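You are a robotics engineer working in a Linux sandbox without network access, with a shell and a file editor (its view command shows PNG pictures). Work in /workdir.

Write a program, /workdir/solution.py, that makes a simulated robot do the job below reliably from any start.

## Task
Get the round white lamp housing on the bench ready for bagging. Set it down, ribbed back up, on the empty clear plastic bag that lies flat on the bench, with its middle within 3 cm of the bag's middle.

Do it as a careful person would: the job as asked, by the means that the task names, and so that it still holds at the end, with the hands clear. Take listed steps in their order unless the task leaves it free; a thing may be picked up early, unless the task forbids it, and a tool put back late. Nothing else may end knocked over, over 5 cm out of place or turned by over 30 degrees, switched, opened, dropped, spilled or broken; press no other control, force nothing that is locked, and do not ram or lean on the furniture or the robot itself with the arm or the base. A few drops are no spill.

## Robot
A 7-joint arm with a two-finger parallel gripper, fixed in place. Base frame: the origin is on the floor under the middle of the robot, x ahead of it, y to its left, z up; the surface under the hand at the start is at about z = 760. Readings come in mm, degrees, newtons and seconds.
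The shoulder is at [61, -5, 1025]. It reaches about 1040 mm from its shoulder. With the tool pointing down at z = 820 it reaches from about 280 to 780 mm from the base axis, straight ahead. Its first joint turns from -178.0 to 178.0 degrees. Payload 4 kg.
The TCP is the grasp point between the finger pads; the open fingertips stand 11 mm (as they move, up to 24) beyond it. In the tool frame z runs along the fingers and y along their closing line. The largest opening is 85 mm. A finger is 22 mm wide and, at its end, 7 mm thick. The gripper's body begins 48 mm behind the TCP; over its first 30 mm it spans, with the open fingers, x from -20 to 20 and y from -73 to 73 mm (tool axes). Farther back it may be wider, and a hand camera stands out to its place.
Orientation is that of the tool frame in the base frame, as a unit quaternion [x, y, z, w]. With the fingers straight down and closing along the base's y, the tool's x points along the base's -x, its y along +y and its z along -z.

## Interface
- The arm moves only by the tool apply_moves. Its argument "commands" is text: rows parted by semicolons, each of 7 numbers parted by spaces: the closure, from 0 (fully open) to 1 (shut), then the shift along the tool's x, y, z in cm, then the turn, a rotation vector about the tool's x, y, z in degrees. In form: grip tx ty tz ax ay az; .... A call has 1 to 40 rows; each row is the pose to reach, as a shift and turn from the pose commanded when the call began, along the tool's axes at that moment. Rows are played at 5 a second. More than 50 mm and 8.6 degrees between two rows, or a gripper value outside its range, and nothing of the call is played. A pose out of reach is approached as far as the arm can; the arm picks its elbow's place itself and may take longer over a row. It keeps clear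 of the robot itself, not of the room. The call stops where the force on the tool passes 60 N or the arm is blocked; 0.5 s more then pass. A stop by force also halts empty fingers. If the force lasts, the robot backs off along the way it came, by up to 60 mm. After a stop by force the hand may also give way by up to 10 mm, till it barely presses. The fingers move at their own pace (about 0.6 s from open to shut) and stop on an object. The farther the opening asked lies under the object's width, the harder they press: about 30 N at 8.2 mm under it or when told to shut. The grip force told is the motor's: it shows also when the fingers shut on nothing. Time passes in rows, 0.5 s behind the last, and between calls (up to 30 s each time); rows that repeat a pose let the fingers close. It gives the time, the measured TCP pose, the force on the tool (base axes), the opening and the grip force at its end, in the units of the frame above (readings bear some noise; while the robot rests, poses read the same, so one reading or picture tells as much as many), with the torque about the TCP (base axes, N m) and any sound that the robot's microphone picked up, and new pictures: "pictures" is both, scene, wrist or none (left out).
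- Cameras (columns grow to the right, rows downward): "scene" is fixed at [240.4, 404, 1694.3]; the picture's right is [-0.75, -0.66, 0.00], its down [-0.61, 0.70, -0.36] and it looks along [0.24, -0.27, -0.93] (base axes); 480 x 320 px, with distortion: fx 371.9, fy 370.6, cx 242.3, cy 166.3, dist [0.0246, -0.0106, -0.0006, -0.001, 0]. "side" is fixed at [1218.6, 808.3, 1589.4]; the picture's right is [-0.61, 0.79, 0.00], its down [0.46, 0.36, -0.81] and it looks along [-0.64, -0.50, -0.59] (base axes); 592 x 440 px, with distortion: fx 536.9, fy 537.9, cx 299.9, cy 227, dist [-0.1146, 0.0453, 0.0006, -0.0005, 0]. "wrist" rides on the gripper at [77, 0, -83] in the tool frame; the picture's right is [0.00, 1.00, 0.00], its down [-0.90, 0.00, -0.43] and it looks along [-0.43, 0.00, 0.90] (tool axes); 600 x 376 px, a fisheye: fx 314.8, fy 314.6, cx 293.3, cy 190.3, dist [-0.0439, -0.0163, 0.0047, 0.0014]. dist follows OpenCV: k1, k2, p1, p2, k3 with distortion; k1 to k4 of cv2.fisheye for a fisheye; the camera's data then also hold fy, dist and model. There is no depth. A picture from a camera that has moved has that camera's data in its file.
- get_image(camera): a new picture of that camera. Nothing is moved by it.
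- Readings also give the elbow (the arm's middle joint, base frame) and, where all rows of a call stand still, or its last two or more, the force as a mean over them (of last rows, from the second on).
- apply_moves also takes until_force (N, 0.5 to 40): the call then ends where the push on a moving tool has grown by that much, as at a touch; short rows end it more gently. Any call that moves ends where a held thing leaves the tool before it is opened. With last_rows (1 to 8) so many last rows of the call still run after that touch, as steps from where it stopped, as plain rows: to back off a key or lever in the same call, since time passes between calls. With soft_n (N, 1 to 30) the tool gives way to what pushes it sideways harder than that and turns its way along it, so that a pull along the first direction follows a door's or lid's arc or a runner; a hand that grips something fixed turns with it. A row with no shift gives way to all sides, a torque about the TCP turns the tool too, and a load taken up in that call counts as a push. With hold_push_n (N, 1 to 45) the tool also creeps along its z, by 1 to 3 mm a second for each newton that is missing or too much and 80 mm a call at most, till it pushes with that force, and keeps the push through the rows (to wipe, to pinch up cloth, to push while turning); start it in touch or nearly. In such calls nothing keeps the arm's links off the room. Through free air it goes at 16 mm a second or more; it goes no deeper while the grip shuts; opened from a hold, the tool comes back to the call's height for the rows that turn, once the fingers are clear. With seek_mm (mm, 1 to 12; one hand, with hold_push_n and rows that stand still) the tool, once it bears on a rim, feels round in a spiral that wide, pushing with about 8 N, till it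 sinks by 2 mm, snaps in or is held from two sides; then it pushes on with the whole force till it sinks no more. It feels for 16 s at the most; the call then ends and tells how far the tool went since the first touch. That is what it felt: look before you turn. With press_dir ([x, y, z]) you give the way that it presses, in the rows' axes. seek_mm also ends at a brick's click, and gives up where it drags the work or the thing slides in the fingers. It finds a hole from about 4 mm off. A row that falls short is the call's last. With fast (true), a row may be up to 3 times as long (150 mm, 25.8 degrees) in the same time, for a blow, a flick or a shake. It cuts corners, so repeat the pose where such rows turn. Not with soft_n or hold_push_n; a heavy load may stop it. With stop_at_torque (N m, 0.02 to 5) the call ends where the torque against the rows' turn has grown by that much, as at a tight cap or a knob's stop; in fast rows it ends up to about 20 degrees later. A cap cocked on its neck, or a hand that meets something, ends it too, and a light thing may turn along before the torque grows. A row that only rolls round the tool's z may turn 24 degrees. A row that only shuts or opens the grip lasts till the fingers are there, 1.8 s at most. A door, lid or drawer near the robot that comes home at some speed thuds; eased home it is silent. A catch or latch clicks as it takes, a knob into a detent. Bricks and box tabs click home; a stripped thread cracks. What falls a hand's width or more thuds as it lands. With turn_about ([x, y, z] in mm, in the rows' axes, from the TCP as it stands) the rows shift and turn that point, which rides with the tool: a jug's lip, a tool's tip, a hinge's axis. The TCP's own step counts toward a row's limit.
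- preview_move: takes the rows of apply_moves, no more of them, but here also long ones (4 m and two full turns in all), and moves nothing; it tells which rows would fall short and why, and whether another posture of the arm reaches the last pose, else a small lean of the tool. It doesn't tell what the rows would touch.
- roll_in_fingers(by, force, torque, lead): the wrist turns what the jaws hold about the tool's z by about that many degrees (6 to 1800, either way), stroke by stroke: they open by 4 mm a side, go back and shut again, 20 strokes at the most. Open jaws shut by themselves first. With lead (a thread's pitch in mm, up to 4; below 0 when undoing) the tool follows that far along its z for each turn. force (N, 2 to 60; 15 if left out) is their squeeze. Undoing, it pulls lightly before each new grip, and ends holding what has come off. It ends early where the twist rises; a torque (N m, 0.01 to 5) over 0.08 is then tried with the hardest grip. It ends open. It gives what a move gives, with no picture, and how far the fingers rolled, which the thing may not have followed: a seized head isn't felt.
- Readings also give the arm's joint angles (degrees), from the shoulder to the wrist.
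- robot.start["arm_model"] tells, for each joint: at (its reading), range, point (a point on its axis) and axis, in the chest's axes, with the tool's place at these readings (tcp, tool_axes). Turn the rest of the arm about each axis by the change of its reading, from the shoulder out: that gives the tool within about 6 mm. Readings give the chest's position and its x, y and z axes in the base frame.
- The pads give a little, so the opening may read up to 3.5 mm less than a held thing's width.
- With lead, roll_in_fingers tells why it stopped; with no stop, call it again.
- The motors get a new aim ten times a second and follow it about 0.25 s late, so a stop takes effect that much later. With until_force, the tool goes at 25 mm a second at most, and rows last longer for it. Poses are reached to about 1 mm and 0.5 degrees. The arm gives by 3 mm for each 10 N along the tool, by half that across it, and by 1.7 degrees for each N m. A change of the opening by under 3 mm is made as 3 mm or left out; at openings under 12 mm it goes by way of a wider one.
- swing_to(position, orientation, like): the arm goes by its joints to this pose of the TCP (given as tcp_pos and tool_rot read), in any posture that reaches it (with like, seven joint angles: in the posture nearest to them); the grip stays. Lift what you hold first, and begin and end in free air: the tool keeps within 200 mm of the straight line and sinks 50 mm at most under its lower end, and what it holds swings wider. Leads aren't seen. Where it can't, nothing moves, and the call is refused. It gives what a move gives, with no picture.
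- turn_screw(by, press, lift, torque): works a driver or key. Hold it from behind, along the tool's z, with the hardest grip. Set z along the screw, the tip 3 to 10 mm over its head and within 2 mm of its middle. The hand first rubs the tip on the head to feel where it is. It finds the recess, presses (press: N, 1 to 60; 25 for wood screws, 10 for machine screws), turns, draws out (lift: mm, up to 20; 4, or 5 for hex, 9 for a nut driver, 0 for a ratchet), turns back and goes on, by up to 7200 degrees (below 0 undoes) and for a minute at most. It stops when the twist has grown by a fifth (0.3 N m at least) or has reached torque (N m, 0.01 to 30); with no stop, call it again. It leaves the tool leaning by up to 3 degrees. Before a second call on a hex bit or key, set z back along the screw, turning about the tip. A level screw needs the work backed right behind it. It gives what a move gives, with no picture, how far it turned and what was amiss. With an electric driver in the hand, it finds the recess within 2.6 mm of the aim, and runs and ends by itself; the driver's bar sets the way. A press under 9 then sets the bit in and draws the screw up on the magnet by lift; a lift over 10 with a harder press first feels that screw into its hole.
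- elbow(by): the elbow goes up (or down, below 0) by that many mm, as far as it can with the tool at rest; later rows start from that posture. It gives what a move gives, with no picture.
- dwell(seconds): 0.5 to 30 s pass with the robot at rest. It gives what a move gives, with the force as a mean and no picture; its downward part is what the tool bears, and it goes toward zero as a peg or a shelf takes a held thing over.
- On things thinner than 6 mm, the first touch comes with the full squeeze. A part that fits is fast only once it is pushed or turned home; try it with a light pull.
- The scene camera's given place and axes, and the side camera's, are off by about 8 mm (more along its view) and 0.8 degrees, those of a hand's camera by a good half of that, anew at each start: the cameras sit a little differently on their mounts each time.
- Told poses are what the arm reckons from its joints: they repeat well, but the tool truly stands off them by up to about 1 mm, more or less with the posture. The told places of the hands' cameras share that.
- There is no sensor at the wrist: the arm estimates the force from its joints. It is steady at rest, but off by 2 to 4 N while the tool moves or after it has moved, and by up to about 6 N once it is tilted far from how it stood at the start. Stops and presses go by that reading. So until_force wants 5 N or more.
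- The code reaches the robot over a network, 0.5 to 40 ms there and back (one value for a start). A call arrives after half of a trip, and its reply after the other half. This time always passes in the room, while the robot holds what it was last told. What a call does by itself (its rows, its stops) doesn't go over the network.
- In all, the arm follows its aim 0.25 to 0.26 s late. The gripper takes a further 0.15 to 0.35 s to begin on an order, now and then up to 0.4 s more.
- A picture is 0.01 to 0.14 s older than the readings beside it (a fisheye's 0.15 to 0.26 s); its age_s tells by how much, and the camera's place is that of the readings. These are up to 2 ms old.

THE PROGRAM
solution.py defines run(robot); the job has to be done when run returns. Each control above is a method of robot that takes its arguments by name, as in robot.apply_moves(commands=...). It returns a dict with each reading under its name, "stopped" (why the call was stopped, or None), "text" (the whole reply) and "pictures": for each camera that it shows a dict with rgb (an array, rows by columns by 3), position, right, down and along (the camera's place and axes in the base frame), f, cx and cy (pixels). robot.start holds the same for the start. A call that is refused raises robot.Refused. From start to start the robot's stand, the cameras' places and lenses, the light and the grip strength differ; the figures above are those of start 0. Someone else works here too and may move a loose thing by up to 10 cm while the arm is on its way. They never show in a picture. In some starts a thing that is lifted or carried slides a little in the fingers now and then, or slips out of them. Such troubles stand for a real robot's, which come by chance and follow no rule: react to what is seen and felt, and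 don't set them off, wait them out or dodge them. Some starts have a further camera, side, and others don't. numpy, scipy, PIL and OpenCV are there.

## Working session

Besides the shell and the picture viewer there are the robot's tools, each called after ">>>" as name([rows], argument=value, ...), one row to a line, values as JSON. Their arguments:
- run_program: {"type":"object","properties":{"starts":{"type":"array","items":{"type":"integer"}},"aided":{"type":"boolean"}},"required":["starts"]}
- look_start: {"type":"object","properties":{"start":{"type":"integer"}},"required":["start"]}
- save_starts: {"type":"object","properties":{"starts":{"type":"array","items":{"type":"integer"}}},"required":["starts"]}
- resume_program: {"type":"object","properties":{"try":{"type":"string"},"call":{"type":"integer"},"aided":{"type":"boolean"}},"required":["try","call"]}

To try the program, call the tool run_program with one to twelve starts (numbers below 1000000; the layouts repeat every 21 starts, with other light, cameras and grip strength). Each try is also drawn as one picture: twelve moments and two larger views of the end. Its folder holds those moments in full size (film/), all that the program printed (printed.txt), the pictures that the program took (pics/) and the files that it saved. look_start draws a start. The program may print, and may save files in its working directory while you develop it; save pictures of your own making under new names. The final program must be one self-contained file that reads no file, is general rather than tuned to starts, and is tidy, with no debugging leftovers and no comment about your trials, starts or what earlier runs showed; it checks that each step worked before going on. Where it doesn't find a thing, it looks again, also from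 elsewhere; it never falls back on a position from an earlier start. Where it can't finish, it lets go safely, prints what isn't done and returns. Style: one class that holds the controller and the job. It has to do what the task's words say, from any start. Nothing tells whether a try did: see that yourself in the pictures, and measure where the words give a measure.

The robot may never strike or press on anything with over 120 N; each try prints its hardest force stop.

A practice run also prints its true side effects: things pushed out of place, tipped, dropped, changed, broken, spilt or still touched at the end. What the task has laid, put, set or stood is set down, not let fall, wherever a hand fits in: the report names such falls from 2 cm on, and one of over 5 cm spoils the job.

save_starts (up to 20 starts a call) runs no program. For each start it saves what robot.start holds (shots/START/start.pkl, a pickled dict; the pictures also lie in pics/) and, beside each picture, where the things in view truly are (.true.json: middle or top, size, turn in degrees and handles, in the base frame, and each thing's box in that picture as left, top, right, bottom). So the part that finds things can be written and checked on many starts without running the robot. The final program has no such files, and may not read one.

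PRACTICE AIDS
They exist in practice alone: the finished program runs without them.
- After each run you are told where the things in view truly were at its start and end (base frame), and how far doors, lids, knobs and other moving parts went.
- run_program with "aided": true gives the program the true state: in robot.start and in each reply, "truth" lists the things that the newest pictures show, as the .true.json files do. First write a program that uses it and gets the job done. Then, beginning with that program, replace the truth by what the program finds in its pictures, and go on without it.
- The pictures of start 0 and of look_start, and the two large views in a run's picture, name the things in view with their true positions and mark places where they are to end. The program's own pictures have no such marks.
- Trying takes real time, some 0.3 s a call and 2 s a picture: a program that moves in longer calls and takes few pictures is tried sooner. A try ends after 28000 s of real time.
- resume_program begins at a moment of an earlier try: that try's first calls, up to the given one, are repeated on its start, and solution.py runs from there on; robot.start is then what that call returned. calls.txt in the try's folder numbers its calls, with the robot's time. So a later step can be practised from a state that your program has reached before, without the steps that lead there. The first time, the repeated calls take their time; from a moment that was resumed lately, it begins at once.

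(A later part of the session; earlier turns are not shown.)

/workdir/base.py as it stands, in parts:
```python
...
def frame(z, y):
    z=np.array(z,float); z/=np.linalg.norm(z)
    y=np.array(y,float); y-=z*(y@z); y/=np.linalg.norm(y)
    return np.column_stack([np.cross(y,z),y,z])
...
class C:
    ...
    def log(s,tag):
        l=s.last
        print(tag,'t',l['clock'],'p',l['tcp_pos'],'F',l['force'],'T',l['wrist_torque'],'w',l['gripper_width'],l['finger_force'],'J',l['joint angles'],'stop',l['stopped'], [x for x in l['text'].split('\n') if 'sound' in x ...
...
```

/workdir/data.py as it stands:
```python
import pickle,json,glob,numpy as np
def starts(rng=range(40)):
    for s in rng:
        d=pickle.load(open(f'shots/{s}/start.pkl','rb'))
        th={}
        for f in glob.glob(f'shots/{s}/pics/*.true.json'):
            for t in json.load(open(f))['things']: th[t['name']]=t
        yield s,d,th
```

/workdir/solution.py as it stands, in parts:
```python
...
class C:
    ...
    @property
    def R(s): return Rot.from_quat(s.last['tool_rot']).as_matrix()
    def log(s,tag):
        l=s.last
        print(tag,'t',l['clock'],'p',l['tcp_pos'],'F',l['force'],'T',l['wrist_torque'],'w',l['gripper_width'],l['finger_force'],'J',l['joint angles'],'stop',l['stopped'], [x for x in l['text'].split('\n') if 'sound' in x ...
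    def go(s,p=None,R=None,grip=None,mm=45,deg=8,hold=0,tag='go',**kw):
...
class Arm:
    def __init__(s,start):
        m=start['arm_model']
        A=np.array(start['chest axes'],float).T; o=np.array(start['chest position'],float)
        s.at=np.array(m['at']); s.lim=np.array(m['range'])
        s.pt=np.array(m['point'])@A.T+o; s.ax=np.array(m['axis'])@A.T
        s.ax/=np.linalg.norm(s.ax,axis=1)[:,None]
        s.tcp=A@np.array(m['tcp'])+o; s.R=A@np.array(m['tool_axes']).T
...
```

```bash
cd /workdir; cat > vis.py <<'E'
import cv2
import numpy as np

# Lengths are in mm and angles in degrees, in the base frame.
BENCH_Z = 760.0
BACK_Z = BENCH_Z + 36.0        # the housing's ribbed back
FLANGE_RADIUS = 86.0
BRACKET_RADIUS = 66.0          # where the two clip brackets sit
BAG_SIZE = (220.0, 260.0)
WORK_CENTRE = (500.0, 0.0)
WORK_REACH = 900.0
UP = np.array([0.0, 0.0, 1.0])


def heading(angle):
    """Level unit vector (x, y) at this angle."""
    return np.array([np.cos(np.radians(angle)), np.sin(np.radians(angle))])


def project(picture, points):
    """Pixel columns and rows of base-frame points; far off the picture if out of view."""
    rays = points - picture["position"]
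    x, y, z = (rays @ picture[axis] for axis in ("right", "down", "along"))
    k = picture.get("dist", np.zeros(5))
    off_axis = np.arctan2(np.hypot(x, y), z)
    if picture.get("model") == "fisheye":
        t2 = off_axis ** 2
        bent = off_axis * (1 + t2 * (k[0] + t2 * (k[1] + t2 * (k[2] + t2 * k[3]))))
        scale = bent / (np.hypot(x, y) + 1e-9)
        a, b = x * scale, y * scale
    else:
        x, y = x / np.maximum(z, 1), y / np.maximum(z, 1)
        r2 = x * x + y * y
        scale = 1 + r2 * (k[0] + r2 * (k[1] + r2 * k[4]))
        a = x * scale + 2 * k[2] * x * y + k[3] * (r2 + 2 * x * x)
        b = y * scale + 2 * k[3] * x * y + k[2] * (r2 + 2 * y * y)
    in_view = off_axis < 1.0
    columns = np.where(in_view, picture["f"] * a + picture["cx"], -99)
    rows = np.where(in_view, picture.get("fy", picture["f"]) * b + picture["cy"], -99)
    return columns.astype(np.float32), rows.astype(np.float32)


def sample(picture, layer, places, z):
    """A layer of the picture at an array of places (x, y) at height z; NaN where unseen."""
    points = np.dstack([places, np.full(places.shape[:2], z)])
    return cv2.remap(layer.astype(np.float32), *project(picture, points), cv2.INTER_LINEAR,
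                     borderValue=(np.nan,) * 4)


def grid(centre, half, step):
    """Square array of places (x, y) round a centre; x grows with the column."""
    ticks = np.arange(-(half // step), half // step + 1) * step
    return np.dstack(np.meshgrid(ticks, ticks)) + centre


def ring_mean(layer, inner, outer, least_seen):
    """Mean of the seen cells in a ring round each cell; NaN where too few are seen."""
    radius = np.linalg.norm(grid((0, 0), outer, 1), axis=2)
    kernel = ((radius >= inner) & (radius <= outer)).astype(np.float32)
    kernel /= kernel.sum()
    total, seen = (cv2.filter2D(part, -1, kernel, borderType=cv2.BORDER_CONSTANT)
                   for part in (np.nan_to_num(layer), np.isfinite(layer).astype(np.float32)))
    return np.where(seen > least_seen, total / np.maximum(seen, 1e-6), np.nan)


def peak(layer):
    """Index and value of a layer's greatest cell; unseen cells count as zero."""
    layer = np.nan_to_num(layer)
    index = np.unravel_index(layer.argmax(), layer.shape)
    return index, float(layer[index])


def whiteness(picture):
    """0 to 1 for each pixel: bright, and without the warm tone of wood, card or floor."""
    rgb = cv2.GaussianBlur(picture["rgb"].astype(np.float32), (0, 0), 0.7)
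    neutral = np.clip((rgb[..., 2] / (rgb[..., 0] + 1) - 0.78) / 0.1, 0, 1)
    return neutral * np.clip((rgb.min(2) - 85) / 50, 0, 1)


def find_housing(picture):
    """The housing's middle and clip line in a picture, or None."""
    step = 4
    places = grid(WORK_CENTRE, WORK_REACH, step)
    white = sample(picture, whiteness(picture), places, BACK_Z - 10)
    discs = ring_mean(white, 0, 52 / step, 0.5) - ring_mean(white, 108 / step, 132 / step, 0.25)
    for _ in range(5):
        index, contrast = peak(discs)
        if contrast < 0.45:
            break
        housing = measure_housing(picture, places[index])
        if housing:
            return housing
        discs[np.linalg.norm(places - places[index], axis=2) < FLANGE_RADIUS] = 0
    return None


def measure_housing(picture, guess):
    """Middle and clip line, from the cable hole and the black brackets near a guess, or None."""
    places = grid(guess, 90, 1)
    shade = sample(picture, picture["rgb"].min(2), places, BACK_Z)
    white = sample(picture, whiteness(picture), places, BACK_Z)
    around = ring_mean(shade, 8, 12, 0.5)
    spots = 1 - ring_mean(shade, 0, 3.5, 0.9) / (around + 1)
    plausible = ((ring_mean(white, 8, 14, 0.5) > 0.85) & (ring_mean(white, 14, 50, 0.4) > 0.8)
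                 & (np.linalg.norm(places - guess, axis=2) < 35))
    index, darkness = peak(spots * plausible)
    if darkness < 0.25:
        return None
    weights = np.nan_to_num(1 - shade / around[index] - darkness / 2).clip(0)
    weights *= np.linalg.norm(places - places[index], axis=2) < 8
    middle = np.tensordot(weights, places, 2) / weights.sum()

    angles = np.arange(360)
    band = middle + np.array([heading(angles).T * (BRACKET_RADIUS + d) for d in (-2, 0, 2)])
    light = sample(picture, picture["rgb"].max(2), band, BACK_Z + 1).mean(0) / around[index]

    def arc(first, last):
        return light[(angles[:, None] + np.arange(first, last + 1)) % 360].mean(1)

    gaps = ((arc(-25, -15) + arc(15, 25)) / 2 - arc(-14, 14)).reshape(2, 180)
    (clips,), contrast = peak(np.nansum(gaps, 0) / np.isfinite(gaps).sum(0).clip(1))
    return (middle, float(clips), darkness, contrast) if contrast > 0.1 else None


def bag_layers(picture):
    """Per pixel: greyness, which the film's haze raises, and nearness to one of its glints."""
    rgb = picture["rgb"].astype(np.float32)
    soft = cv2.GaussianBlur(rgb, (0, 0), 0.8)
    grey = np.log((soft[..., 2] + 5) / (soft[..., 0] + 5))
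    low = rgb.min(2)
    ground = cv2.medianBlur(picture["rgb"].min(2), 21).astype(np.float32)
    glint = (low > 1.35 * ground + 10) & (rgb[..., 2] > 0.82 * rgb[..., 0]) & (ground > 45) & (ground < 150)
    grey[soft.max(2) < 55] = np.nan
    return np.dstack([grey, glint])


def find_bag(picture, centre, half, step, cover=None):
    """Middle of the rectangle that best fits the bag's hazy edges and its glints, and how well."""
    places = grid(centre, half, step)
    grey, glint = cv2.split(sample(picture, bag_layers(picture), places, BENCH_Z))
    if cover is not None:
        rays = np.array(picture["position"])
        for z in np.linspace(BENCH_Z, BACK_Z + 5, 4):
            grow = (rays[2] - BENCH_Z) / (rays[2] - z)
            shadow = rays[:2] + (cover - rays[:2]) * grow
            grey[np.linalg.norm(places - shadow, axis=2) < (FLANGE_RADIUS + 6) * grow] = np.nan
    seen = np.isfinite(grey).astype(np.float32)
    sparkle = np.clip(cv2.GaussianBlur(np.nan_to_num(glint) * seen, (0, 0), 5 / step) / 0.03, 0, 1)
    smooth = lambda a: cv2.GaussianBlur(a, (0, 0), 2.5 / step)
    grey = smooth(np.nan_to_num(grey)) / np.maximum(smooth(seen), 1e-3)
    grey[seen == 0] = np.nan
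    gy, gx = np.gradient(grey, step)
    stack = np.nan_to_num(np.dstack([gx, gy, sparkle * seen, seen]))
    size = len(places)
    mid = (size - 1) / 2
    a, b = (int(round(side / 2 / step)) for side in BAG_SIZE)
    m = int(round(24 / step))
    best = (-9, None, None)
    box = lambda layer, w, h: cv2.boxFilter(layer, -1, (2 * w + 1, 2 * h + 1), borderType=cv2.BORDER_CONSTANT)
    for angle in np.arange(0, 180, step if step > 2 else 1.5):
        turn = cv2.getRotationMatrix2D((mid, mid), float(angle), 1)
        gx, gy, sp, sn = cv2.split(cv2.warpAffine(stack, turn, (size, size)))
        c, s = heading(angle)
        ex = box(np.tanh((c * gx + s * gy) / 0.008).astype(np.float32), 0, b)
        ey = box(np.tanh((c * gy - s * gx) / 0.008).astype(np.float32), a, 0)
        edges = (np.roll(ex, a, 1) - np.roll(ex, -a, 1) + np.roll(ey, b, 0) - np.roll(ey, -b, 0)) / 4
        inner = box(sp, a, b)
        ratio = (2 * (a + m) + 1) * (2 * (b + m) + 1) / ((2 * a + 1) * (2 * b + 1))
        outer = (box(sp, a + m, b + m) * ratio - inner) / (ratio - 1)
        gl = np.minimum(inner / np.maximum(box(sn, a, b), 0.4), 0.4) - outer
        fit = (edges + gl)[b:-b, a:-a]
        (row, column), score = peak(fit)
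        if score > best[0]:
            x, y = cv2.invertAffineTransform(turn) @ (column + a, row + b, 1)
            best = (score, np.array(centre) + (np.array([x, y]) - mid) * step, angle, edges[row + b, column + a], gl[row + b, column + a])
    return best
E
cat > t_h.py <<'E'
from vis import *
from data import *
import time
n=0;t=time.time()
for s,d,th in starts():
    h=np.array(th['downlight housing']['centre'][:2]); o=[]
    for cam,p in d['pictures'].items():
        r=find_housing(p)
        o.append('%-34s'%('-' if r is None else '%s %4.0f %4.0f y%4.0f d%.2f c%.2f'%(cam[:2],*(r[0]-h),r[1]-140,r[2],r[3])))
    print(s,*o)
print(time.time()-t)
for f in sorted(glob.glob('runs/008*/*_wrist.pkl')):
    if not any(k in f for k in ('view','pre','end','up','grip')): continue
    d=pickle.load(open(f,'rb')); th={x['name']:x for x in d['truth']}['downlight housing']; h=np.array(th['centre'][:2])
    r=find_housing(d['pic']); r2=measure_housing(d['pic'],h+5)
    print(f[5:-10],*['-' if r is None else '%4.1f %4.1f y%4.0f d%.2f c%.2f'%(*(r[0]-h),r[1]-th['yaw'],r[2],r[3]) for r in (r,r2)])
E
python3 t_h.py
```

```text
0 sc    8   -4 y   0 d0.80 c0.31     -                                  si  -19   -9 y   1 d0.59 c0.19    
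1 sc   20   15 y   0 d0.72 c0.22     wr   -2   -4 y   3 d0.45 c0.13     si  -10    1 y   0 d0.86 c0.23    
2 sc    9   -1 y   1 d0.76 c0.25     wr   10    0 y -49 d0.49 c0.13     si   -0   -7 y   0 d0.79 c0.24    
3 sc  -18  -11 y   0 d0.59 c0.26     wr   -3   -3 y   0 d0.65 c0.22     si  -16    1 y  -2 d0.84 c0.19    
4 sc   34   -7 y   0 d0.74 c0.27     wr   -4    1 y   5 d0.43 c0.17     si    7    5 y   0 d0.76 c0.21    
5 sc  -13  -11 y   0 d0.65 c0.25     wr   -1    4 y -68 d0.70 c0.28     si   -2   -6 y   0 d0.64 c0.22    
6 sc    7   10 y   1 d0.87 c0.30     wr   -2   -0 y   4 d0.46 c0.15     si   -4   -5 y   0 d0.85 c0.21    
7 sc   -6   11 y  -1 d0.50 c0.19     wr   -1    1 y   1 d0.49 c0.20     si   -2    7 y   1 d0.70 c0.19    
8 sc    9    2 y   1 d0.76 c0.24     wr   -1   15 y   5 d0.52 c0.12     si   -4    7 y   1 d0.78 c0.20    
9 sc   -0   18 y   1 d0.74 c0.20     wr   -8   -2 y   2 d0.38 c0.16     si    3   -9 y   1 d0.84 c0.26    
10 sc   -5    7 y   1 d0.74 c0.26     -                                  si    8   -6 y   0 d0.75 c0.23    
11 sc    7   -7 y  -1 d0.73 c0.28     wr   -1    6 y -20 d0.33 c0.12     si    3    3 y  -3 d0.82 c0.21    
12 sc    5  -11 y   1 d0.89 c0.28     -                                  si   -4    9 y   0 d0.85 c0.25    
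13 sc   10   -1 y   0 d0.77 c0.26     wr    7    6 y   3 d0.60 c0.20     si    2    4 y   0 d0.88 c0.20    
14 sc   26   10 y   0 d0.85 c0.29     wr    6    7 y  -1 d0.45 c0.11     si   -1    3 y   1 d0.54 c0.20    
15 sc   -5   15 y   1 d0.66 c0.19     -                                  si    4    1 y   0 d0.54 c0.25    
16 sc   -9   -4 y   1 d0.92 c0.27     wr   -4   -6 y   4 d0.49 c0.16     si   -4   -7 y   0 d0.74 c0.26    
17 sc   -1   -8 y  -1 d0.83 c0.25     wr   -4    0 y   4 d0.54 c0.15     si   -1   -3 y   0 d0.86 c0.24    
18 sc   -3   -5 y   1 d0.71 c0.27     wr    6   -2 y   5 d0.52 c0.14     si    3   -2 y   0 d0.73 c0.26    
19 sc   10   17 y   1 d0.75 c0.31     wr    2    5 y   1 d0.56 c0.17     si   -3    1 y   3 d0.58 c0.21    
20 sc    9   -0 y  -1 d0.80 c0.26     -                                  si   -1   11 y   0 d0.71 c0.25    
21 sc    4   -1 y   1 d0.72 c0.19     wr   -6   -2 y   1 d0.54 c0.26     si    6    0 y   1 d0.85 c0.19    
22 sc    2    2 y   0 d0.73 c0.24     -                                  si    2  -11 y   0 d0.61 c0.18    
23 sc  -16    1 y   1 d0.74 c0.30     wr    3    2 y   1 d0.40 c0.23     si  -20   12 y   1 d0.62 c0.17    
24 sc   -7   -1 y   0 d0.76 c0.27     wr   -2   -1 y   2 d0.45 c0.17     si    0    3 y  -3 d0.41 c0.13    
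25 sc    5   -0 y  -1 d0.71 c0.26     wr    3   -6 y   1 d0.52 c0.23     si    4    8 y  -1 d0.64 c0.17    
26 sc   -1   -2 y   0 d0.82 c0.22     wr   10    9 y  -3 d0.46 c0.13     si    3    8 y   0 d0.83 c0.26    
27 sc    1    6 y   0 d0.55 c0.24     wr    7    3 y  12 d0.57 c0.22     si   -8    5 y   3 d0.67 c0.26    
28 sc    4    2 y   1 d0.77 c0.27     wr   -6    5 y   5 d0.56 c0.15     si   -4    6 y   3 d0.69 c0.22    
29 sc    7    9 y   0 d0.75 c0.28     wr    3    2 y   1 d0.27 c0.32     si    3    7 y   1 d0.85 c0.24    
30 sc    1  -23 y  -1 d0.71 c0.24     wr   -6   -4 y  -4 d0.54 c0.12     si   16    0 y   0 d0.70 c0.35    
31 sc    3   -6 y   0 d0.73 c0.26     wr   -3   -9 y   0 d0.68 c0.26     si   15   -8 y   0 d0.72 c0.29    
32 sc  -12    8 y   1 d0.69 c0.18     -                                  si    1    1 y   0 d0.76 c0.24    
33 sc   -1   -2 y   0 d0.74 c0.26     wr  -10    3 y   1 d0.40 c0.39     si   -5   10 y   0 d0.67 c0.19    
34 sc   -6   -3 y   1 d0.70 c0.27     -                                  si    3   -2 y   1 d0.80 c0.22    
35 sc    4   -3 y   0 d0.71 c0.24     wr   13    1 y   0 d0.32 c0.24     si    0   -4 y   0 d0.75 c0.23    
36 sc   11   22 y   0 d0.76 c0.22     wr    2    9 y   0 d0.68 c0.17     si   13   -3 y   1 d0.54 c0.25    
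37 sc  -10    8 y   0 d0.91 c0.29     wr   13   16 y   0 d0.44 c0.13     si    5    2 y   0 d0.80 c0.25    
38 sc   -1    8 y   0 d0.84 c0.26     wr   -2    0 y -66 d0.52 c0.14     si    6    7 y   0 d0.81 c0.25    
39 sc   14   20 y   0 d0.68 c0.26     wr   14    0 y   3 d0.60 c0.16     si   -2    1 y  -2 d0.61 c0.16    
14.154459953308105
008_start1/03view  0.6 -6.0 y  -1 d0.93 c0.26  0.6 -6.0 y  -1 d0.93 c0.26
008_start1/04pre -4.2 -5.2 y  -1 d0.97 c0.27 -4.2 -5.2 y  -1 d0.97 c0.27
008_start1/06grip -3.9 -5.0 y  18 d1.00 c0.38 -3.9 -5.0 y  18 d1.00 c0.38
008_start1/15up -5.4 -5.0 y   3 d0.71 c0.21 -5.4 -5.0 y   3 d0.71 c0.21
008_start1/16end  1.1 -7.3 y   0 d0.67 c0.25  1.1 -7.3 y   0 d0.67 c0.25
008_start1/17end -3.2 -5.5 y  -1 d0.65 c0.30 -3.2 -5.5 y  -1 d0.65 c0.30
008_start2/03view  1.7  2.8 y   0 d0.87 c0.29  1.7  2.8 y   0 d0.87 c0.29
008_start2/04pre  2.3  1.6 y   0 d0.93 c0.42  2.3  1.6 y   0 d0.93 c0.42
008_start2/06grip  2.9  2.1 y -11 d1.00 c0.20  2.9  2.1 y -11 d1.00 c0.20
008_start2/15up  0.3  2.2 y   0 d0.67 c0.39  0.3  2.2 y   0 d0.67 c0.39
008_start2/16end -3.0  2.2 y   0 d0.56 c0.25 -3.0  2.2 y   0 d0.56 c0.25
008_start2/17end -0.1  3.0 y   0 d0.60 c0.30 -0.1  3.0 y   0 d0.60 c0.30
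008_start3/03view  7.3  4.3 y   0 d0.95 c0.26  7.3  4.3 y   0 d0.95 c0.26
008_start3/04pre  6.0 -0.5 y   0 d0.98 c0.25  6.0 -0.5 y   0 d0.98 c0.25
008_start3/06grip  4.0 -0.4 y  19 d1.00 c0.13  4.0 -0.4 y  19 d1.00 c0.13
008_start3/15up  6.0 -0.5 y   0 d0.70 c0.36  6.0 -0.5 y   0 d0.70 c0.36
008_start3/16end  5.7  4.8 y   0 d0.73 c0.30  5.7  4.8 y   0 d0.73 c0.30
008_start3/17end  6.9 -0.1 y   0 d0.73 c0.34  6.9 -0.1 y   0 d0.73 c0.34
```

```bash
cd /workdir; cat > t_b.py <<'E'
from vis import *
from data import *
import time
t=time.time()
F=lambda r,b:'%4.0f %4.0f a%3.0f s%.2f e%.2f g%.2f'%(*(r[1]-b),r[2],r[0],r[3],r[4])
for f in sorted(glob.glob('runs/008*/*_wrist.pkl')):
    if not any(k in f for k in ('bag','end')): continue
    d=pickle.load(open(f,'rb')); th={x['name']:x for x in d['truth']}; b=np.array(th['polybag']['centre'][:2]); h=np.array(th['downlight housing']['centre'][:2])
    print(f[5:-10],F(find_bag(d['pic'],b+20,300,2,h),b),' | ',F(find_bag(d['pic'],WORK_CENTRE,700,4,h),b))
print(time.time()-t)
for s,d,th in starts(range(0,40,2)):
    b=np.array(th['polybag']['centre'][:2]); h=np.array(th['downlight housing']['centre'][:2])
    print(s,*[F(find_bag(p,WORK_CENTRE,700,4,h),b)+' |' for cam,p in d['pictures'].items()])
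print(time.time()-t)
E
python3 t_b.py
```

```text
008_start1/00bag    1  -11 a  2 s1.15 e0.80 g0.35  |     0   -8 a  0 s1.08 e0.71 g0.37
008_start1/01bag   -3   -9 a  2 s1.02 e0.65 g0.37  |     0   -8 a  0 s0.96 e0.58 g0.38
008_start1/16end    1  -11 a  2 s1.09 e0.71 g0.38  |     2   -9 a  0 s1.02 e0.63 g0.39
008_start1/17end   -4  -10 a  0 s0.93 e0.58 g0.35  |    -2   -9 a  0 s0.87 e0.55 g0.33
008_start2/00bag   -1   -1 a  2 s1.22 e0.90 g0.32  |     0   -2 a  0 s1.09 e0.75 g0.34
008_start2/01bag   -1   -1 a  2 s1.09 e0.75 g0.34  |     0    2 a  0 s0.97 e0.62 g0.35
008_start2/16end   -3   -3 a  2 s1.07 e0.89 g0.18  |    -3   -2 a  4 s0.97 e0.79 g0.18
008_start2/17end   -1   -1 a  2 s0.99 e0.73 g0.26  |     0    2 a  4 s0.86 e0.61 g0.25
008_start3/00bag    7    1 a  3 s1.18 e0.90 g0.28  |     7    1 a  4 s1.08 e0.77 g0.30
008_start3/01bag    9   -2 a  2 s1.03 e0.72 g0.31  |    11   -3 a  4 s0.92 e0.60 g0.32
008_start3/16end    6    2 a  2 s1.15 e0.85 g0.30  |     7    2 a  4 s1.04 e0.72 g0.32
008_start3/17end    7   -3 a  3 s0.98 e0.67 g0.31  |     7   -2 a  4 s0.91 e0.59 g0.33
10.272140979766846
0   10   -8 a  0 s1.06 e0.73 g0.33 |   -6    0 a  0 s0.87 e0.51 g0.36 |  -18  -16 a  0 s0.63 e0.63 g-0.00 |
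2   13   -5 a  4 s1.13 e0.75 g0.37 |    4   -6 a  0 s0.82 e0.70 g0.12 |    0  -10 a  0 s1.08 e0.77 g0.31 |
4   28  -12 a  0 s0.88 e0.56 g0.32 |   -4    0 a  0 s1.04 e0.66 g0.38 |   12    9 a  4 s0.92 e0.74 g0.18 |
6   14    6 a  4 s1.09 e0.74 g0.35 |    3   -3 a  4 s1.03 e0.70 g0.33 |   -2  -12 a  0 s0.70 e0.69 g0.01 |
8    8   -2 a  0 s1.12 e0.77 g0.35 |   -3   -2 a  4 s1.00 e0.69 g0.30 |    0   10 a  0 s0.91 e0.72 g0.18 |
10   -3   -6 a  4 s0.80 e0.45 g0.35 |    8   -2 a  0 s1.11 e0.73 g0.37 |   12   -6 a  0 s0.92 e0.69 g0.23 |
12    4  -14 a  0 s1.05 e0.70 g0.35 |   -4   -2 a  0 s1.04 e0.67 g0.36 |    0    2 a  0 s1.05 e0.72 g0.32 |
14   28    6 a  0 s0.86 e0.52 g0.35 |    1   -6 a  4 s0.79 e0.51 g0.28 |    0    2 a  4 s0.72 e0.68 g0.04 |
16   -8   -6 a  0 s0.96 e0.63 g0.33 |   -8   -2 a  0 s0.93 e0.58 g0.36 |   -8   -6 a  0 s1.04 e0.76 g0.29 |
18    0   -6 a  0 s1.00 e0.69 g0.31 |    9   -9 a  4 s1.06 e0.73 g0.32 |    0   -2 a  0 s0.99 e0.69 g0.30 |
20    4  -10 a  0 s1.00 e0.69 g0.31 |   -4   -2 a  0 s0.94 e0.58 g0.36 |   -4   10 a  0 s0.87 e0.74 g0.13 |
22   -4    0 a  0 s1.06 e0.71 g0.35 |    8   -8 a  0 s1.07 e0.74 g0.32 |    4  -12 a  0 s1.09 e0.74 g0.35 |
24   -6   -4 a  0 s1.09 e0.71 g0.38 |   -2    0 a  0 s0.72 e0.65 g0.06 |   -1   -3 a  4 s1.06 e0.72 g0.34 |
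26   -4  -14 a  0 s0.96 e0.62 g0.34 |    4   -2 a  0 s0.97 e0.61 g0.35 |    4    6 a  0 s0.86 e0.72 g0.14 |
28    4   -4 a  0 s1.06 e0.70 g0.36 |   -8    0 a  0 s1.04 e0.68 g0.36 |   -8    0 a  0 s0.93 e0.62 g0.31 |
30   -4  -28 a  0 s1.06 e0.70 g0.36 |   -3   -8 a  4 s1.03 e0.70 g0.34 |   12   -4 a  0 s0.78 e0.77 g0.01 |
32  -12    0 a  0 s1.07 e0.72 g0.36 |   -4  -12 a  0 s0.36 e0.36 g-0.01 |   -3   -4 a  4 s0.97 e0.63 g0.33 |
34    4    0 a  0 s0.98 e0.64 g0.35 |  -14   24 a 92 s0.70 e0.40 g0.30 |    4   -4 a  0 s0.90 e0.74 g0.16 |
36    8   12 a  0 s0.80 e0.42 g0.38 |   -4   -4 a  0 s0.99 e0.70 g0.29 |   12   -8 a  0 s0.76 e0.73 g0.03 |
38   -4    0 a  0 s1.06 e0.73 g0.32 |   -4    0 a  0 s0.78 e0.65 g0.13 |    5    0 a  4 s1.00 e0.68 g0.31 |
24.153149366378784
```

```bash
cd /workdir; cat > main.py <<'E'
"""Set the lamp housing, ribbed back up, in the middle of the clear bag.

The housing is wider than the jaws open, so it is held across one of its two clip brackets,
with the fingers leaning along its conical wall. It is carried low, so that a slip does no harm.
Lengths are in mm and angles in degrees, in the base frame.
"""
import cv2
import numpy as np
from scipy.spatial.transform import Rotation

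# The work.
BENCH_Z = 760.0
BACK_Z = BENCH_Z + 36.0        # height of the housing's ribbed back
FLANGE_RADIUS = 86.0
BRACKET_RADIUS = 66.0          # from the housing's middle to each clip bracket
BRACKET_WIDTH = 36.0
BAG_SIZE = (220.0, 260.0)
WORK_CENTRE = (500.0, 0.0)
WORK_HALF_WIDTH = 800.0
TOLERANCE = 15.0               # half of what the task allows

# The grip. Radii are those of the TCP from the housing's middle.
FULL_OPENING = 85.0
APPROACH_OPENING = 60.0
GRIP_LEAN = 12.0
GRIP_Z = BENCH_Z + 35.0
HOVER_Z = BENCH_Z + 95.0
HOVER_RADIUS = 66.0            # the hand camera sees both the hole and the bracket
DESCENT_RADIUS = 83.0          # the fingers pass outside the wall
SEAT_RADIUS = 73.5             # the open fingers just touch the wall
HELD_RADIUS = 78.3             # the shut fingers lie against the wall
CARRY_CLEARANCE = 14.0
CARRY_STEP = 45.0
SLIP_PIXELS = 9.0
TOUCH_FORCE = 7.0

# The views. Heights are those of the hand camera over the bench.
VIEW_LEAN = -15.0
CLOSE_HEIGHT = 260.0
WIDE_HEIGHT = 430.0
SURVEY = [(480, 0), (480, 45), (720, 45), (720, 0), (720, -45), (480, -45)]  # distance, bearing
ROUNDS = 16


def heading(angle):
    """Level unit vector (x, y) at this angle."""
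    return np.array([np.cos(np.radians(angle)), np.sin(np.radians(angle))])


def bearing(vector):
    """Angle of a vector's level part."""
    return np.degrees(np.arctan2(vector[1], vector[0]))


def wrap(angle):
    """The same angle, between -180 and 180."""
    return (angle + 180) % 360 - 180


def distance(a, b):
    return np.linalg.norm(np.subtract(a, b), axis=-1)


def orientation(yaw, lean):
    """Tool axes as columns: the camera faces along yaw, and lean swings the fingertips that way."""
    y = np.r_[heading(yaw + 90), 0]
    z = np.r_[heading(yaw) * np.sin(np.radians(lean)), -np.cos(np.radians(lean))]
    return np.column_stack([np.cross(y, z), y, z])


def project(picture, points):
    """Pixel columns and rows of base-frame points; off the picture where they are out of view."""
    rays = points - picture["position"]
    x, y, z = (rays @ picture[axis] for axis in ("right", "down", "along"))
    k = picture.get("dist", np.zeros(5))
    off_axis = np.arctan2(np.hypot(x, y), z)
    if picture.get("model") == "fisheye":
        t2 = off_axis ** 2
        bent = off_axis * (1 + t2 * (k[0] + t2 * (k[1] + t2 * (k[2] + t2 * k[3]))))
        scale = bent / (np.hypot(x, y) + 1e-9)
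        a, b = x * scale, y * scale
    else:
        x, y = x / np.maximum(z, 1), y / np.maximum(z, 1)
        r2 = x * x + y * y
        scale = 1 + r2 * (k[0] + r2 * (k[1] + r2 * k[4]))
        a = x * scale + 2 * k[2] * x * y + k[3] * (r2 + 2 * x * x)
        b = y * scale + 2 * k[3] * x * y + k[2] * (r2 + 2 * y * y)
    in_view = off_axis < 1.0
    columns = np.where(in_view, picture["f"] * a + picture["cx"], -99)
    rows = np.where(in_view, picture.get("fy", picture["f"]) * b + picture["cy"], -99)
    return columns.astype(np.float32), rows.astype(np.float32)


def grid(centre, half, step):
    """Square array of places (x, y) round a centre; x grows with the column."""
    ticks = np.arange(-(half // step), half // step + 1) * step
    return np.dstack(np.meshgrid(ticks, ticks)) + centre


def at_height(places, z):
    return np.dstack([places, np.full(places.shape[:2], z)])


def sample(picture, layer, places, z):
    """A per-pixel layer of the picture, read at places (x, y) at height z; NaN where unseen."""
    return cv2.remap(layer.astype(np.float32), *project(picture, at_height(places, z)),
                     cv2.INTER_LINEAR, borderValue=(np.nan,) * 4)


def blur(layer, sigma):
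    return cv2.GaussianBlur(layer.astype(np.float32), (0, 0), sigma)


def box_mean(layer, half_width, half_height):
    return cv2.blur(layer, (2 * half_width + 1, 2 * half_height + 1), borderType=cv2.BORDER_CONSTANT)


def ring_mean(layer, inner, outer, least_seen):
    """Mean of the seen cells in a ring round each cell; NaN where too small a share is seen."""
    radius = distance(grid((0, 0), outer, 1), (0, 0))
    kernel = ((radius >= inner) & (radius <= outer)).astype(np.float32)
    total, seen = (cv2.filter2D(part, -1, kernel / kernel.sum(), borderType=cv2.BORDER_CONSTANT)
                   for part in (np.nan_to_num(layer), np.isfinite(layer).astype(np.float32)))
    return np.where(seen > least_seen, total / np.maximum(seen, 1e-6), np.nan)


def peak(layer):
    """Index and value of a layer's greatest cell; unseen cells count as zero."""
    layer = np.nan_to_num(layer)
    index = np.unravel_index(layer.argmax(), layer.shape)
    return index, float(layer[index])


def whiteness(picture):
    """0 to 1 for each pixel: bright, and without the warm tone of wood, card or floor."""
    rgb = blur(picture["rgb"], 0.7)
    neutral = np.clip((rgb[..., 2] / (rgb[..., 0] + 1) - 0.78) / 0.1, 0, 1)
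    return neutral * np.clip((rgb.min(2) - 85) / 50, 0, 1)


def find_hole(picture, guess):
    """Place of the cable hole in the middle of the housing's white back, near a guess, or None."""
    places = grid(guess, 90, 1)
    shade = sample(picture, picture["rgb"].min(2), places, BACK_Z)
    white = sample(picture, whiteness(picture), places, BACK_Z)
    around = ring_mean(shade, 8, 12, 0.4) + 1
    spots = 1 - ring_mean(shade, 0, 3.5, 0.9) / around
    on_back = (ring_mean(white, 8, 14, 0.4) > 0.8) & (ring_mean(white, 14, 50, 0.35) > 0.75)
    index, darkness = peak(spots * (on_back & (distance(places, guess) < 35)))
    if darkness < 0.25:
        return None
    weights = np.nan_to_num(1 - shade / around[index] - darkness / 2).clip(0)
    weights *= distance(places, places[index]) < 8
    return np.tensordot(weights, places, 2) / weights.sum()


def find_clip_line(picture, middle):
    """Angle (0 to 180) of the line through the housing's two black brackets, or None."""
    angles = np.arange(360)
    band = middle + np.array([heading(angles).T * (BRACKET_RADIUS + d) for d in (-2, 0, 2)])
    brightness = picture["rgb"].max(2)
    light = sample(picture, brightness, band, BACK_Z).mean(0)
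    light /= np.nanmedian(sample(picture, brightness, grid(middle, 30, 2), BACK_Z))

    def arc(first, last):
        return light[(angles[:, None] + np.arange(first, last + 1)) % 360].mean(1)

    gaps = (np.minimum(arc(-25, -15), arc(15, 25)) - arc(-14, 14)).reshape(2, 180)
    (line,), contrast = peak(np.nansum(gaps, 0) / np.isfinite(gaps).sum(0).clip(1))
    return float(line) if contrast > 0.08 else None


def find_housing(picture):
    """Middle of the housing, a white disc with a hole and two black brackets, or None."""
    step = 4
    places = grid(WORK_CENTRE, WORK_HALF_WIDTH, step)
    white = sample(picture, whiteness(picture), places, BACK_Z - 10)
    discs = ring_mean(white, 0, 52 / step, 0.5) - ring_mean(white, 108 / step, 132 / step, 0.25)
    for _ in range(5):
        index, contrast = peak(discs)
        if contrast < 0.4:
            break
        middle = find_hole(picture, places[index])
        if middle is not None and find_clip_line(picture, middle) is not None:
            return middle
        discs[distance(places, places[index]) < FLANGE_RADIUS] = 0
    return None


def bag_evidence(picture, places, step):
    """Maps of the bench: slopes of the film's grey haze along x and y, its glints, what is seen."""
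    rgb = picture["rgb"]
    soft = blur(rgb, 0.8)
    grey = np.log((soft[..., 2] + 5) / (soft[..., 0] + 5))
    grey[soft.max(2) < 55] = np.nan
    ground = cv2.medianBlur(rgb.min(2), 21)
    glint = ((rgb.min(2) > 1.35 * ground + 10) & (rgb[..., 2] > 0.82 * rgb[..., 0])
             & (ground > 45) & (ground < 150))
    grey, glint = cv2.split(sample(picture, np.dstack([grey, glint]), places, BENCH_Z))

    housing = find_housing(picture)
    if housing is not None:
        eye = picture["position"]
        for z in np.linspace(BENCH_Z, BACK_Z, 4):
            rays = eye[:2] + (places - eye[:2]) * (eye[2] - z) / (eye[2] - BENCH_Z)
            grey[distance(rays, housing) < FLANGE_RADIUS + 5] = np.nan

    seen = np.isfinite(grey)
    sparkle = np.clip(blur(np.nan_to_num(glint) * seen, 5 / step) / 0.03, 0, 1) * seen
    grey = blur(np.nan_to_num(grey), 2.5 / step) / np.maximum(blur(seen, 2.5 / step), 1e-3)
    slope_y, slope_x = np.gradient(np.where(seen, grey, np.nan), step)
    return np.nan_to_num(np.dstack([slope_x, slope_y, sparkle, seen])).astype(np.float32)


def find_bag(picture, centre=WORK_CENTRE, half=WORK_HALF_WIDTH, step=4, least_fit=0.55):
    """Middle of the bag-sized rectangle with hazy edges and with glints inside only, or None."""
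    places = grid(centre, half, step)
    evidence = bag_evidence(picture, places, step)
    mid = (len(places) - 1) / 2
    a, b = (round(side / 2 / step) for side in BAG_SIZE)
    margin = round(24 / step)
    growth = (2 * (a + margin) + 1) * (2 * (b + margin) + 1) / ((2 * a + 1) * (2 * b + 1))
    best_fit, middle = least_fit, None
    for angle in range(0, 180, step):
        turn = cv2.getRotationMatrix2D((mid, mid), angle, 1)
        slope_x, slope_y, sparkle, seen = cv2.split(cv2.warpAffine(evidence, turn, places.shape[:2]))
        c, s = heading(angle).tolist()
        across = box_mean(np.tanh((c * slope_x + s * slope_y) / 0.008), 0, b)
        along = box_mean(np.tanh((c * slope_y - s * slope_x) / 0.008), a, 0)
        edges = (np.roll(across, a, 1) - np.roll(across, -a, 1)
                 + np.roll(along, b, 0) - np.roll(along, -b, 0)) / 4
        inside = box_mean(sparkle, a, b)
        outside = (box_mean(sparkle, a + margin, b + margin) * growth - inside) / (growth - 1)
        glints = np.minimum(inside / np.maximum(box_mean(seen, a, b), 0.4), 0.4) - outside
        (row, column), fit = peak((edges + glints)[b:-b, a:-a])
        if fit > best_fit:
            cell = cv2.invertAffineTransform(turn) @ (column + a, row + b, 1)
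            best_fit, middle = fit, centre + (cell - mid) * step
    return middle


def rib_pattern(picture):
    """The picture's fine detail, freed of exposure and shadows."""
    grey = blur(picture["rgb"].min(2), 1.2)
    return np.clip(128 + 500 * (grey / (blur(grey, 8) + 1) - 1), 0, 255).astype(np.uint8)


def back_corners(picture, middle):
    """Pixels of well-marked points on the housing's back."""
    rim = middle + heading(np.arange(0, 360, 10)).T[None] * (BRACKET_RADIUS - 16)
    columns, rows = project(picture, at_height(rim, BACK_Z))
    outline = np.column_stack([columns[columns > -99], rows[columns > -99]]).astype(np.int32)
    mask = cv2.fillConvexPoly(np.zeros(picture["rgb"].shape[:2], np.uint8), cv2.convexHull(outline), 1)
    return cv2.goodFeaturesToTrack(rib_pattern(picture), 40, 0.03, 15, mask=mask, blockSize=9)


def drift(before, corners, after):
    """How many pixels most of the corners have moved between two pictures; lost ones count as far."""
    moved, found, _ = cv2.calcOpticalFlowPyrLK(rib_pattern(before), rib_pattern(after), corners, None,
                                               winSize=(31, 31), maxLevel=3)
    return np.percentile(np.where(found, distance(moved, corners), 999), 65)


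class HousingJob:
    """Controller of the arm, and the job. A pose is (x, y, z, yaw, lean) of the TCP."""

    def __init__(self, robot):
        self.robot = robot
        self.state = robot.start
        self.opening = FULL_OPENING
        self.posture_set = False
        self.holding = False
        self.camera_shift = None       # the hand camera's true place less its given one, in tool axes
        self.cameras = list(robot.start["pictures"])
        self.camera_mount = self.axes.T @ (robot.start["pictures"]["wrist"]["position"] - self.tcp)

        model = robot.start["arm_model"]
        shoulder, elbow, wrist = np.array(model["point"])[[1, 3, 5]]
        self.shoulder = robot.start["chest position"] + shoulder @ np.array(robot.start["chest axes"])
        self.arm_length = distance(shoulder, elbow) + distance(elbow, wrist)
        self.hand_length = distance(wrist, model["tcp"])

    # Controller

    @property
    def tcp(self):
        return np.array(self.state["tcp_pos"], float)

    @property
    def axes(self):
        return Rotation.from_quat(self.state["tool_rot"]).as_matrix()

    @property
    def pose(self):
        yaw = bearing(self.axes[:, 1]) - 90
        lean = np.degrees(np.arctan2(self.axes[:2, 2] @ heading(yaw), -self.axes[2, 2]))
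        return np.r_[self.tcp, yaw, lean]

    def inward(self, place):
        """The yaw that faces the robot from a place; the last joint is at mid range there."""
        return bearing(place[:2] - self.shoulder[:2]) + 180

    def stretch(self, pose):
        """Distance from shoulder to wrist at a pose, as a share of the arm's length."""
        wrist = pose[:3] - orientation(*pose[3:])[:, 2] * self.hand_length
        return distance(wrist, self.shoulder) / self.arm_length

    def play(self, poses, **options):
        """Run through up to 40 poses in one call."""
        axes, rows = self.axes, []
        for pose in poses:
            shift = axes.T @ (pose[:3] - self.tcp) / 10
            turn = Rotation.from_matrix(axes.T @ orientation(*pose[3:])).as_rotvec(degrees=True)
            rows.append(" ".join(f"{v:.3f}" for v in (1 - self.opening / FULL_OPENING, *shift, *turn)))
        self.state = self.robot.apply_moves(commands=";".join(rows), **options)

    def move(self, goal, row=35.0, **options):
        """Go to a pose on an arc round the robot, and settle. Tells whether the tool got there."""
        ends = np.array([(distance(pose[:2], self.shoulder[:2]), self.inward(pose), pose[2],
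                          wrap(pose[3] - self.inward(pose)), pose[4]) for pose in (self.pose, goal)])
        radial, swing, rise, roll, tilt = ends[1] - ends[0]
        length = np.linalg.norm([radial, np.radians(swing) * ends[:, 0].max(), rise])
        count = int(max(length / row, np.hypot(swing + roll, tilt) / 7)) + 1
        poses = [np.r_[self.shoulder[:2] - radius * heading(inward), z, inward + yaw, lean]
                 for radius, inward, z, yaw, lean in np.linspace(*ends, count + 1)[1:]]
        poses += poses[-1:] * 2
        for first in range(0, len(poses), 40):
            self.play(poses[first:first + 40], **options)
            if self.state["stopped"]:
                return False
        return distance(self.tcp, goal[:3]) < 6

    def travel(self, goal):
        """Go through free air; by the joints at first, and wherever the posture bars the way."""
        if self.posture_set and self.move(goal):
            return
        if self.tcp[2] < HOVER_Z + 30:
            self.move(self.pose + (0, 0, HOVER_Z + 30 - self.tcp[2], 0, 0))
        self.state = self.robot.swing_to(
            position=goal[:3].tolist(),
            orientation=Rotation.from_matrix(orientation(*goal[3:])).as_quat().tolist(),
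            like=[float(self.inward(goal) - 180), 30, 0, 85, 0, 55, float(wrap(goal[3] - self.inward(goal)))])
        self.posture_set = True
        if not self.move(goal):
            raise RuntimeError("the arm can't get to where it has to be")

    def set_opening(self, opening):
        self.opening = opening
        self.play([self.pose] * 5)

    def picture(self, camera="wrist"):
        picture = dict(self.robot.get_image(camera=camera)["pictures"][camera])
        if camera == "wrist" and self.camera_shift is not None:
            picture["position"] = picture["position"] + self.axes @ self.camera_shift
        return picture

    # Looking

    def view(self, place, height, turn=0.0):
        """A picture from the hand camera over a place, or from as near to that as the arm gets."""
        inward = self.inward(place)
        eye = np.r_[place, BENCH_Z + height]
        pose = np.r_[eye - orientation(inward + turn, VIEW_LEAN) @ self.camera_mount, inward + turn, VIEW_LEAN]
        for _ in range(60):
            stretch = self.stretch(pose)
            pose[:2] += 5 * heading(inward) * (int(stretch > 0.98) - int(stretch < 0.42))
        self.travel(pose)
        return self.picture()

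    def calibrate(self, place):
        """Learn the hand camera's offset: seen from three yaws, the hole circles by that much."""
        turns, holes = (-45, 0, 45), []
        for turn in turns:
            hole = find_hole(self.view(place, CLOSE_HEIGHT, turn), place)
            if hole is None:
                return
            holes.append(complex(*hole))
        terms = np.column_stack([np.ones(3), np.exp(1j * np.radians(np.subtract(turns, turns[-1])))])
        solution = np.linalg.lstsq(terms, holes, rcond=None)[0]
        error = solution[1]
        if np.linalg.norm(terms @ solution - holes) < 2 and abs(error) < 18:
            self.camera_shift = -self.axes.T @ (error.real, error.imag, 0)

    def inspect_housing(self, place):
        """The housing's middle and clip line as seen from close above, or None."""
        for _ in range(3):
            if self.camera_shift is None:
                self.calibrate(place)
            picture = self.view(place, CLOSE_HEIGHT)
            middle = find_housing(picture)
            if middle is None:
                return None
            if distance(middle, place) < 25 and self.camera_shift is not None:
                break
            place = middle
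        return middle, find_clip_line(picture, middle)

    def inspect_bag(self, place):
        """The bag's middle as seen from above, with the picture, or None."""
        for _ in range(3):
            picture = self.view(place, WIDE_HEIGHT)
            middle = find_bag(picture, place, 340, 2, 0.65)
            if middle is None:
                return None
            if distance(middle, place) < 30:
                return middle, picture
            place = middle
        return None

    def spot(self, find, pictures):
        """Rough places of a thing in some pictures."""
        return [place for place in map(find, pictures) if place is not None]

    def locate(self, name, find, inspect, leads):
        """Inspect each lead; failing that, look with all cameras from one place after another."""
        survey = [self.shoulder[:2] + radius * heading(angle) for radius, angle in SURVEY]
        stations = leads[:1] + survey * 2
        while True:
            for place in leads:
                found = inspect(place)
                if found:
                    return found
            if not stations:
                raise RuntimeError(f"the {name} wasn't found")
            pictures = [self.view(stations.pop(0), WIDE_HEIGHT)]
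            pictures += [self.picture(camera) for camera in self.cameras if camera != "wrist"]
            leads = self.spot(find, pictures)

    # Handling

    @staticmethod
    def grip_pose(middle, yaw, radius, z):
        return np.r_[middle + radius * heading(yaw), z, yaw, GRIP_LEAN]

    def pick(self, middle, yaw):
        """Grip the bracket that lies along yaw. Gives the housing's middle and a picture, or None."""
        self.travel(self.grip_pose(middle, yaw, HOVER_RADIUS, HOVER_Z))
        picture = self.picture()
        middle = find_hole(picture, middle)
        line = None if middle is None else find_clip_line(picture, middle)
        if line is None or abs(wrap(2 * (line - yaw)) / 2) > 6:
            return None

        self.opening = APPROACH_OPENING
        self.move(self.grip_pose(middle, yaw, DESCENT_RADIUS, BACK_Z + 38), row=10)
        for radius in (DESCENT_RADIUS, SEAT_RADIUS):
            if not self.move(self.grip_pose(middle, yaw, radius, GRIP_Z), row=4, until_force=TOUCH_FORCE + 2):
                return None
        self.holding = True
        self.set_opening(0.0)

        picture = self.picture()
        expected = self.tcp[:2] - HELD_RADIUS * heading(yaw)
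        middle = find_hole(picture, expected)
        on_bracket = abs(self.state["gripper_width"] - BRACKET_WIDTH) < 4
        if middle is None or not on_bracket or distance(middle, expected) > 10:
            return None
        return middle, picture

    def carry(self, middle, reference, goal):
        """Lift the housing and bring it over the goal in short steps; stop early if it slips."""
        corners = back_corners(reference, middle)
        start = self.pose + (0, 0, CARRY_CLEARANCE, 0, 0)
        steps = int(distance(middle, goal) / CARRY_STEP) + 1
        for pose in np.linspace(start, start + (*(goal - middle), 0, 0, 0), steps + 1):
            arrived = self.move(pose, row=12)
            if (not arrived or abs(self.state["gripper_width"] - BRACKET_WIDTH) > 4
                    or drift(reference, corners, self.picture()) > SLIP_PIXELS):
                print("The housing has shifted in the fingers; setting it down for a new grip.")
                return

    def let_go(self):
        """Lower what is held until it rests, open the fingers and rise clear."""
        if self.holding:
            pose = self.pose
            pose[2] = GRIP_Z - 5
            if self.state["gripper_width"] > BRACKET_WIDTH - 8 and self.tcp[2] > GRIP_Z + 2:
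                self.move(pose, row=3, until_force=TOUCH_FORCE)
            self.set_opening(APPROACH_OPENING)
            self.holding = False
        if self.tcp[2] < HOVER_Z - 5:
            pose = self.pose
            self.move(np.r_[pose[:2] + 5 * heading(pose[3]), HOVER_Z, pose[3:]], row=12)
        self.opening = FULL_OPENING

    # The job

    def work(self):
        pictures = self.robot.start["pictures"].values()
        housing_leads, bag_leads = self.spot(find_housing, pictures), self.spot(find_bag, pictures)
        for _ in range(ROUNDS):
            housing, line = self.locate("housing", find_housing, self.inspect_housing, housing_leads)
            bag, picture = self.locate("bag", find_bag, self.inspect_bag, bag_leads)
            housing_leads, bag_leads = [housing], [bag]
            resting = find_hole(picture, bag)
            if resting is not None and distance(resting, bag) < TOLERANCE:
                print(f"Done: the housing lies on the bag, {distance(resting, bag):.0f} mm from its middle.")
                return

            inward = self.inward((housing + bag) / 2)
            yaw = inward + wrap(2 * (line - inward)) / 2
            held = self.pick(housing, yaw)
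            if held:
                self.carry(*held, bag)
                housing_leads = [self.tcp[:2] - HELD_RADIUS * heading(yaw)]
            self.let_go()
        raise RuntimeError("no attempt brought it there")

    def run(self):
        try:
            self.work()
        except (RuntimeError, self.robot.Refused) as trouble:
            self.let_go()
            print(f"Not done: the housing isn't known to lie in the middle of the bag; {trouble}.")


def run(robot):
    HousingJob(robot).run()
E
cat > devtail.py <<'E'


# ---- development logging ----
import pickle as _pk, sys as _sys
_LOG=open('log.txt','w')
def _log(*a): print(*a,file=_LOG,flush=True)
def _fmt(v):
    if isinstance(v,dict): return 'pic'
    if isinstance(v,(tuple,list)): return '('+', '.join(_fmt(x) for x in v)+')'
    if isinstance(v,np.ndarray): return str(np.round(v,1).tolist()) if v.size<8 else 'arr%s'%(v.shape,)
    if isinstance(v,float): return '%.1f'%v
    return str(v)
def _wrapf(n):
    f=globals()[n]
    def g(*a,**k):
        r=f(*a,**k); c=_sys._getframe(1).f_code.co_name
        if c not in ('find_housing','bag_evidence'): _log('      ',n,'->',_fmt(r))
        return r
    globals()[n]=g
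for _n in ('find_hole','find_clip_line','find_housing','find_bag','drift'): _wrapf(_n)
class _Spy:
    def __init__(s,r): s.r=r; s.start=r.start; s.Refused=r.Refused; s.n=0; s.truth(r.start)
    def truth(s,l):
        if l.get('truth'): _log('       TRUE',*['%s %s y%s t%s f%s'%(x['name'][:4],x['centre'],x.get('yaw'),x.get('tilt'),x.get('foot_top_z',[0])[0]) if 'yaw' in x else 'bag %s'%np.mean(x['corners'],0)[:2] for x in l['truth'] if 'now' not in x])
    def __getattr__(s,n):
        def f(**k):
            l=getattr(s.r,n)(**k); s.n+=1
            fr=_sys._getframe(1); names=[]
            while fr and len(names)<5: names.append(fr.f_code.co_name); fr=fr.f_back
            who='<'.join(x for x in names if x not in('play','move','run','<module>','work'))
            if n=='get_image':
                _log(s.n,'PIC',k['camera'],who); s.truth(l)
                _pk.dump(dict(pic=l['pictures'][k['camera']],truth=l.get('truth'),who=who),open('%03d_%s.pkl'%(s.n,k['camera']),'wb'))
            elif 'tcp_pos' in l:
                _log(s.n,n[:5],who,'t',l['clock'],l['tcp_pos'],'F',l['force'],'w',l['gripper_width'],l['finger_force'],'J',np.round(l['joint angles']).astype(int).tolist(),('STOP '+l['stopped'][:90]) if l['stopped'] else '',[x for x in l['text'].split('\n') if 'sound' in x or 'heard' in x] or '')
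            return l
        return f
def run(robot):
    j=HousingJob(_Spy(robot))
    if '_pre' in globals(): _pre(j)
    j.run(); _log('shift',j.camera_shift)
E
cat main.py devtail.py > solution.py; python3 -c "
from main import *
from data import *
for s,d,th in starts(range(0,40,4)):
    h=np.array(th['downlight housing']['centre'][:2]); b=np.array(th['polybag']['centre'][:2])
    print(s,[None if (r:=find_housing(p)) is None else (r-h).round().tolist() for p in d['pictures'].values()],[None if (r:=find_bag(p)) is None else (r-b).round().tolist() for p in d['pictures'].values()])
for s in (1,2,3):
    fs=sorted(glob.glob(f'runs/008_start{s}/*_wrist.pkl')); L=lambda f:pickle.load(open(f,'rb'))
    ref=L([f for f in fs if 'grip' in f][0]); m=find_hole(ref['pic'],np.array(ref['truth'][0]['centre'][:2])); c=back_corners(ref['pic'],m)
    print(len(c),[round(float(drift(ref['pic'],c,L(f)['pic'])),1) for f in fs if any(k in f for k in('lift','carry','set','up'))])
"
```

```text
0 [[8.0, -4.0], None, [-19.0, -9.0]] [[10.0, -8.0], [-6.0, 0.0], [-349.0, -672.0]]
4 [[34.0, -7.0], [-4.0, 1.0], [7.0, 5.0]] [[28.0, -12.0], [-4.0, 0.0], [12.0, 9.0]]
8 [[9.0, 2.0], [-1.0, 15.0], [-4.0, 7.0]] [[8.0, -2.0], [-3.0, -2.0], [0.0, 10.0]]
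12 [[5.0, -11.0], [-42.0, -77.0], [-4.0, 9.0]] [[4.0, -14.0], [-4.0, -2.0], [0.0, 2.0]]
16 [[-9.0, -4.0], [-4.0, -6.0], [-4.0, -7.0]] [[-8.0, -6.0], [-8.0, -2.0], [-8.0, -6.0]]
20 [[9.0, -0.0], None, [-1.0, 11.0]] [[4.0, -10.0], [-4.0, -2.0], [-4.0, 10.0]]
24 [[-7.0, -1.0], [-2.0, -1.0], None] [[-6.0, -4.0], [-2.0, 0.0], [-1.0, -3.0]]
28 [[4.0, 2.0], [-6.0, 5.0], [-4.0, 6.0]] [[4.0, -4.0], [-8.0, 0.0], [-8.0, 0.0]]
32 [[-12.0, 8.0], None, [1.0, 1.0]] [[-12.0, 0.0], None, [-3.0, -4.0]]
36 [[11.0, 22.0], [2.0, 9.0], [13.0, -3.0]] [[8.0, 12.0], [-4.0, -4.0], [12.0, -8.0]]
40 [0.2, 30.2, 29.9, 27.6, 25.4, 24.1, 28.9]
40 [0.4, 0.9, 1.3, 1.6, 1.9, 0.7, 34.6]
40 [0.1, 41.5, 38.6, 37.3, 42.7, 39.9, 30.5]
```

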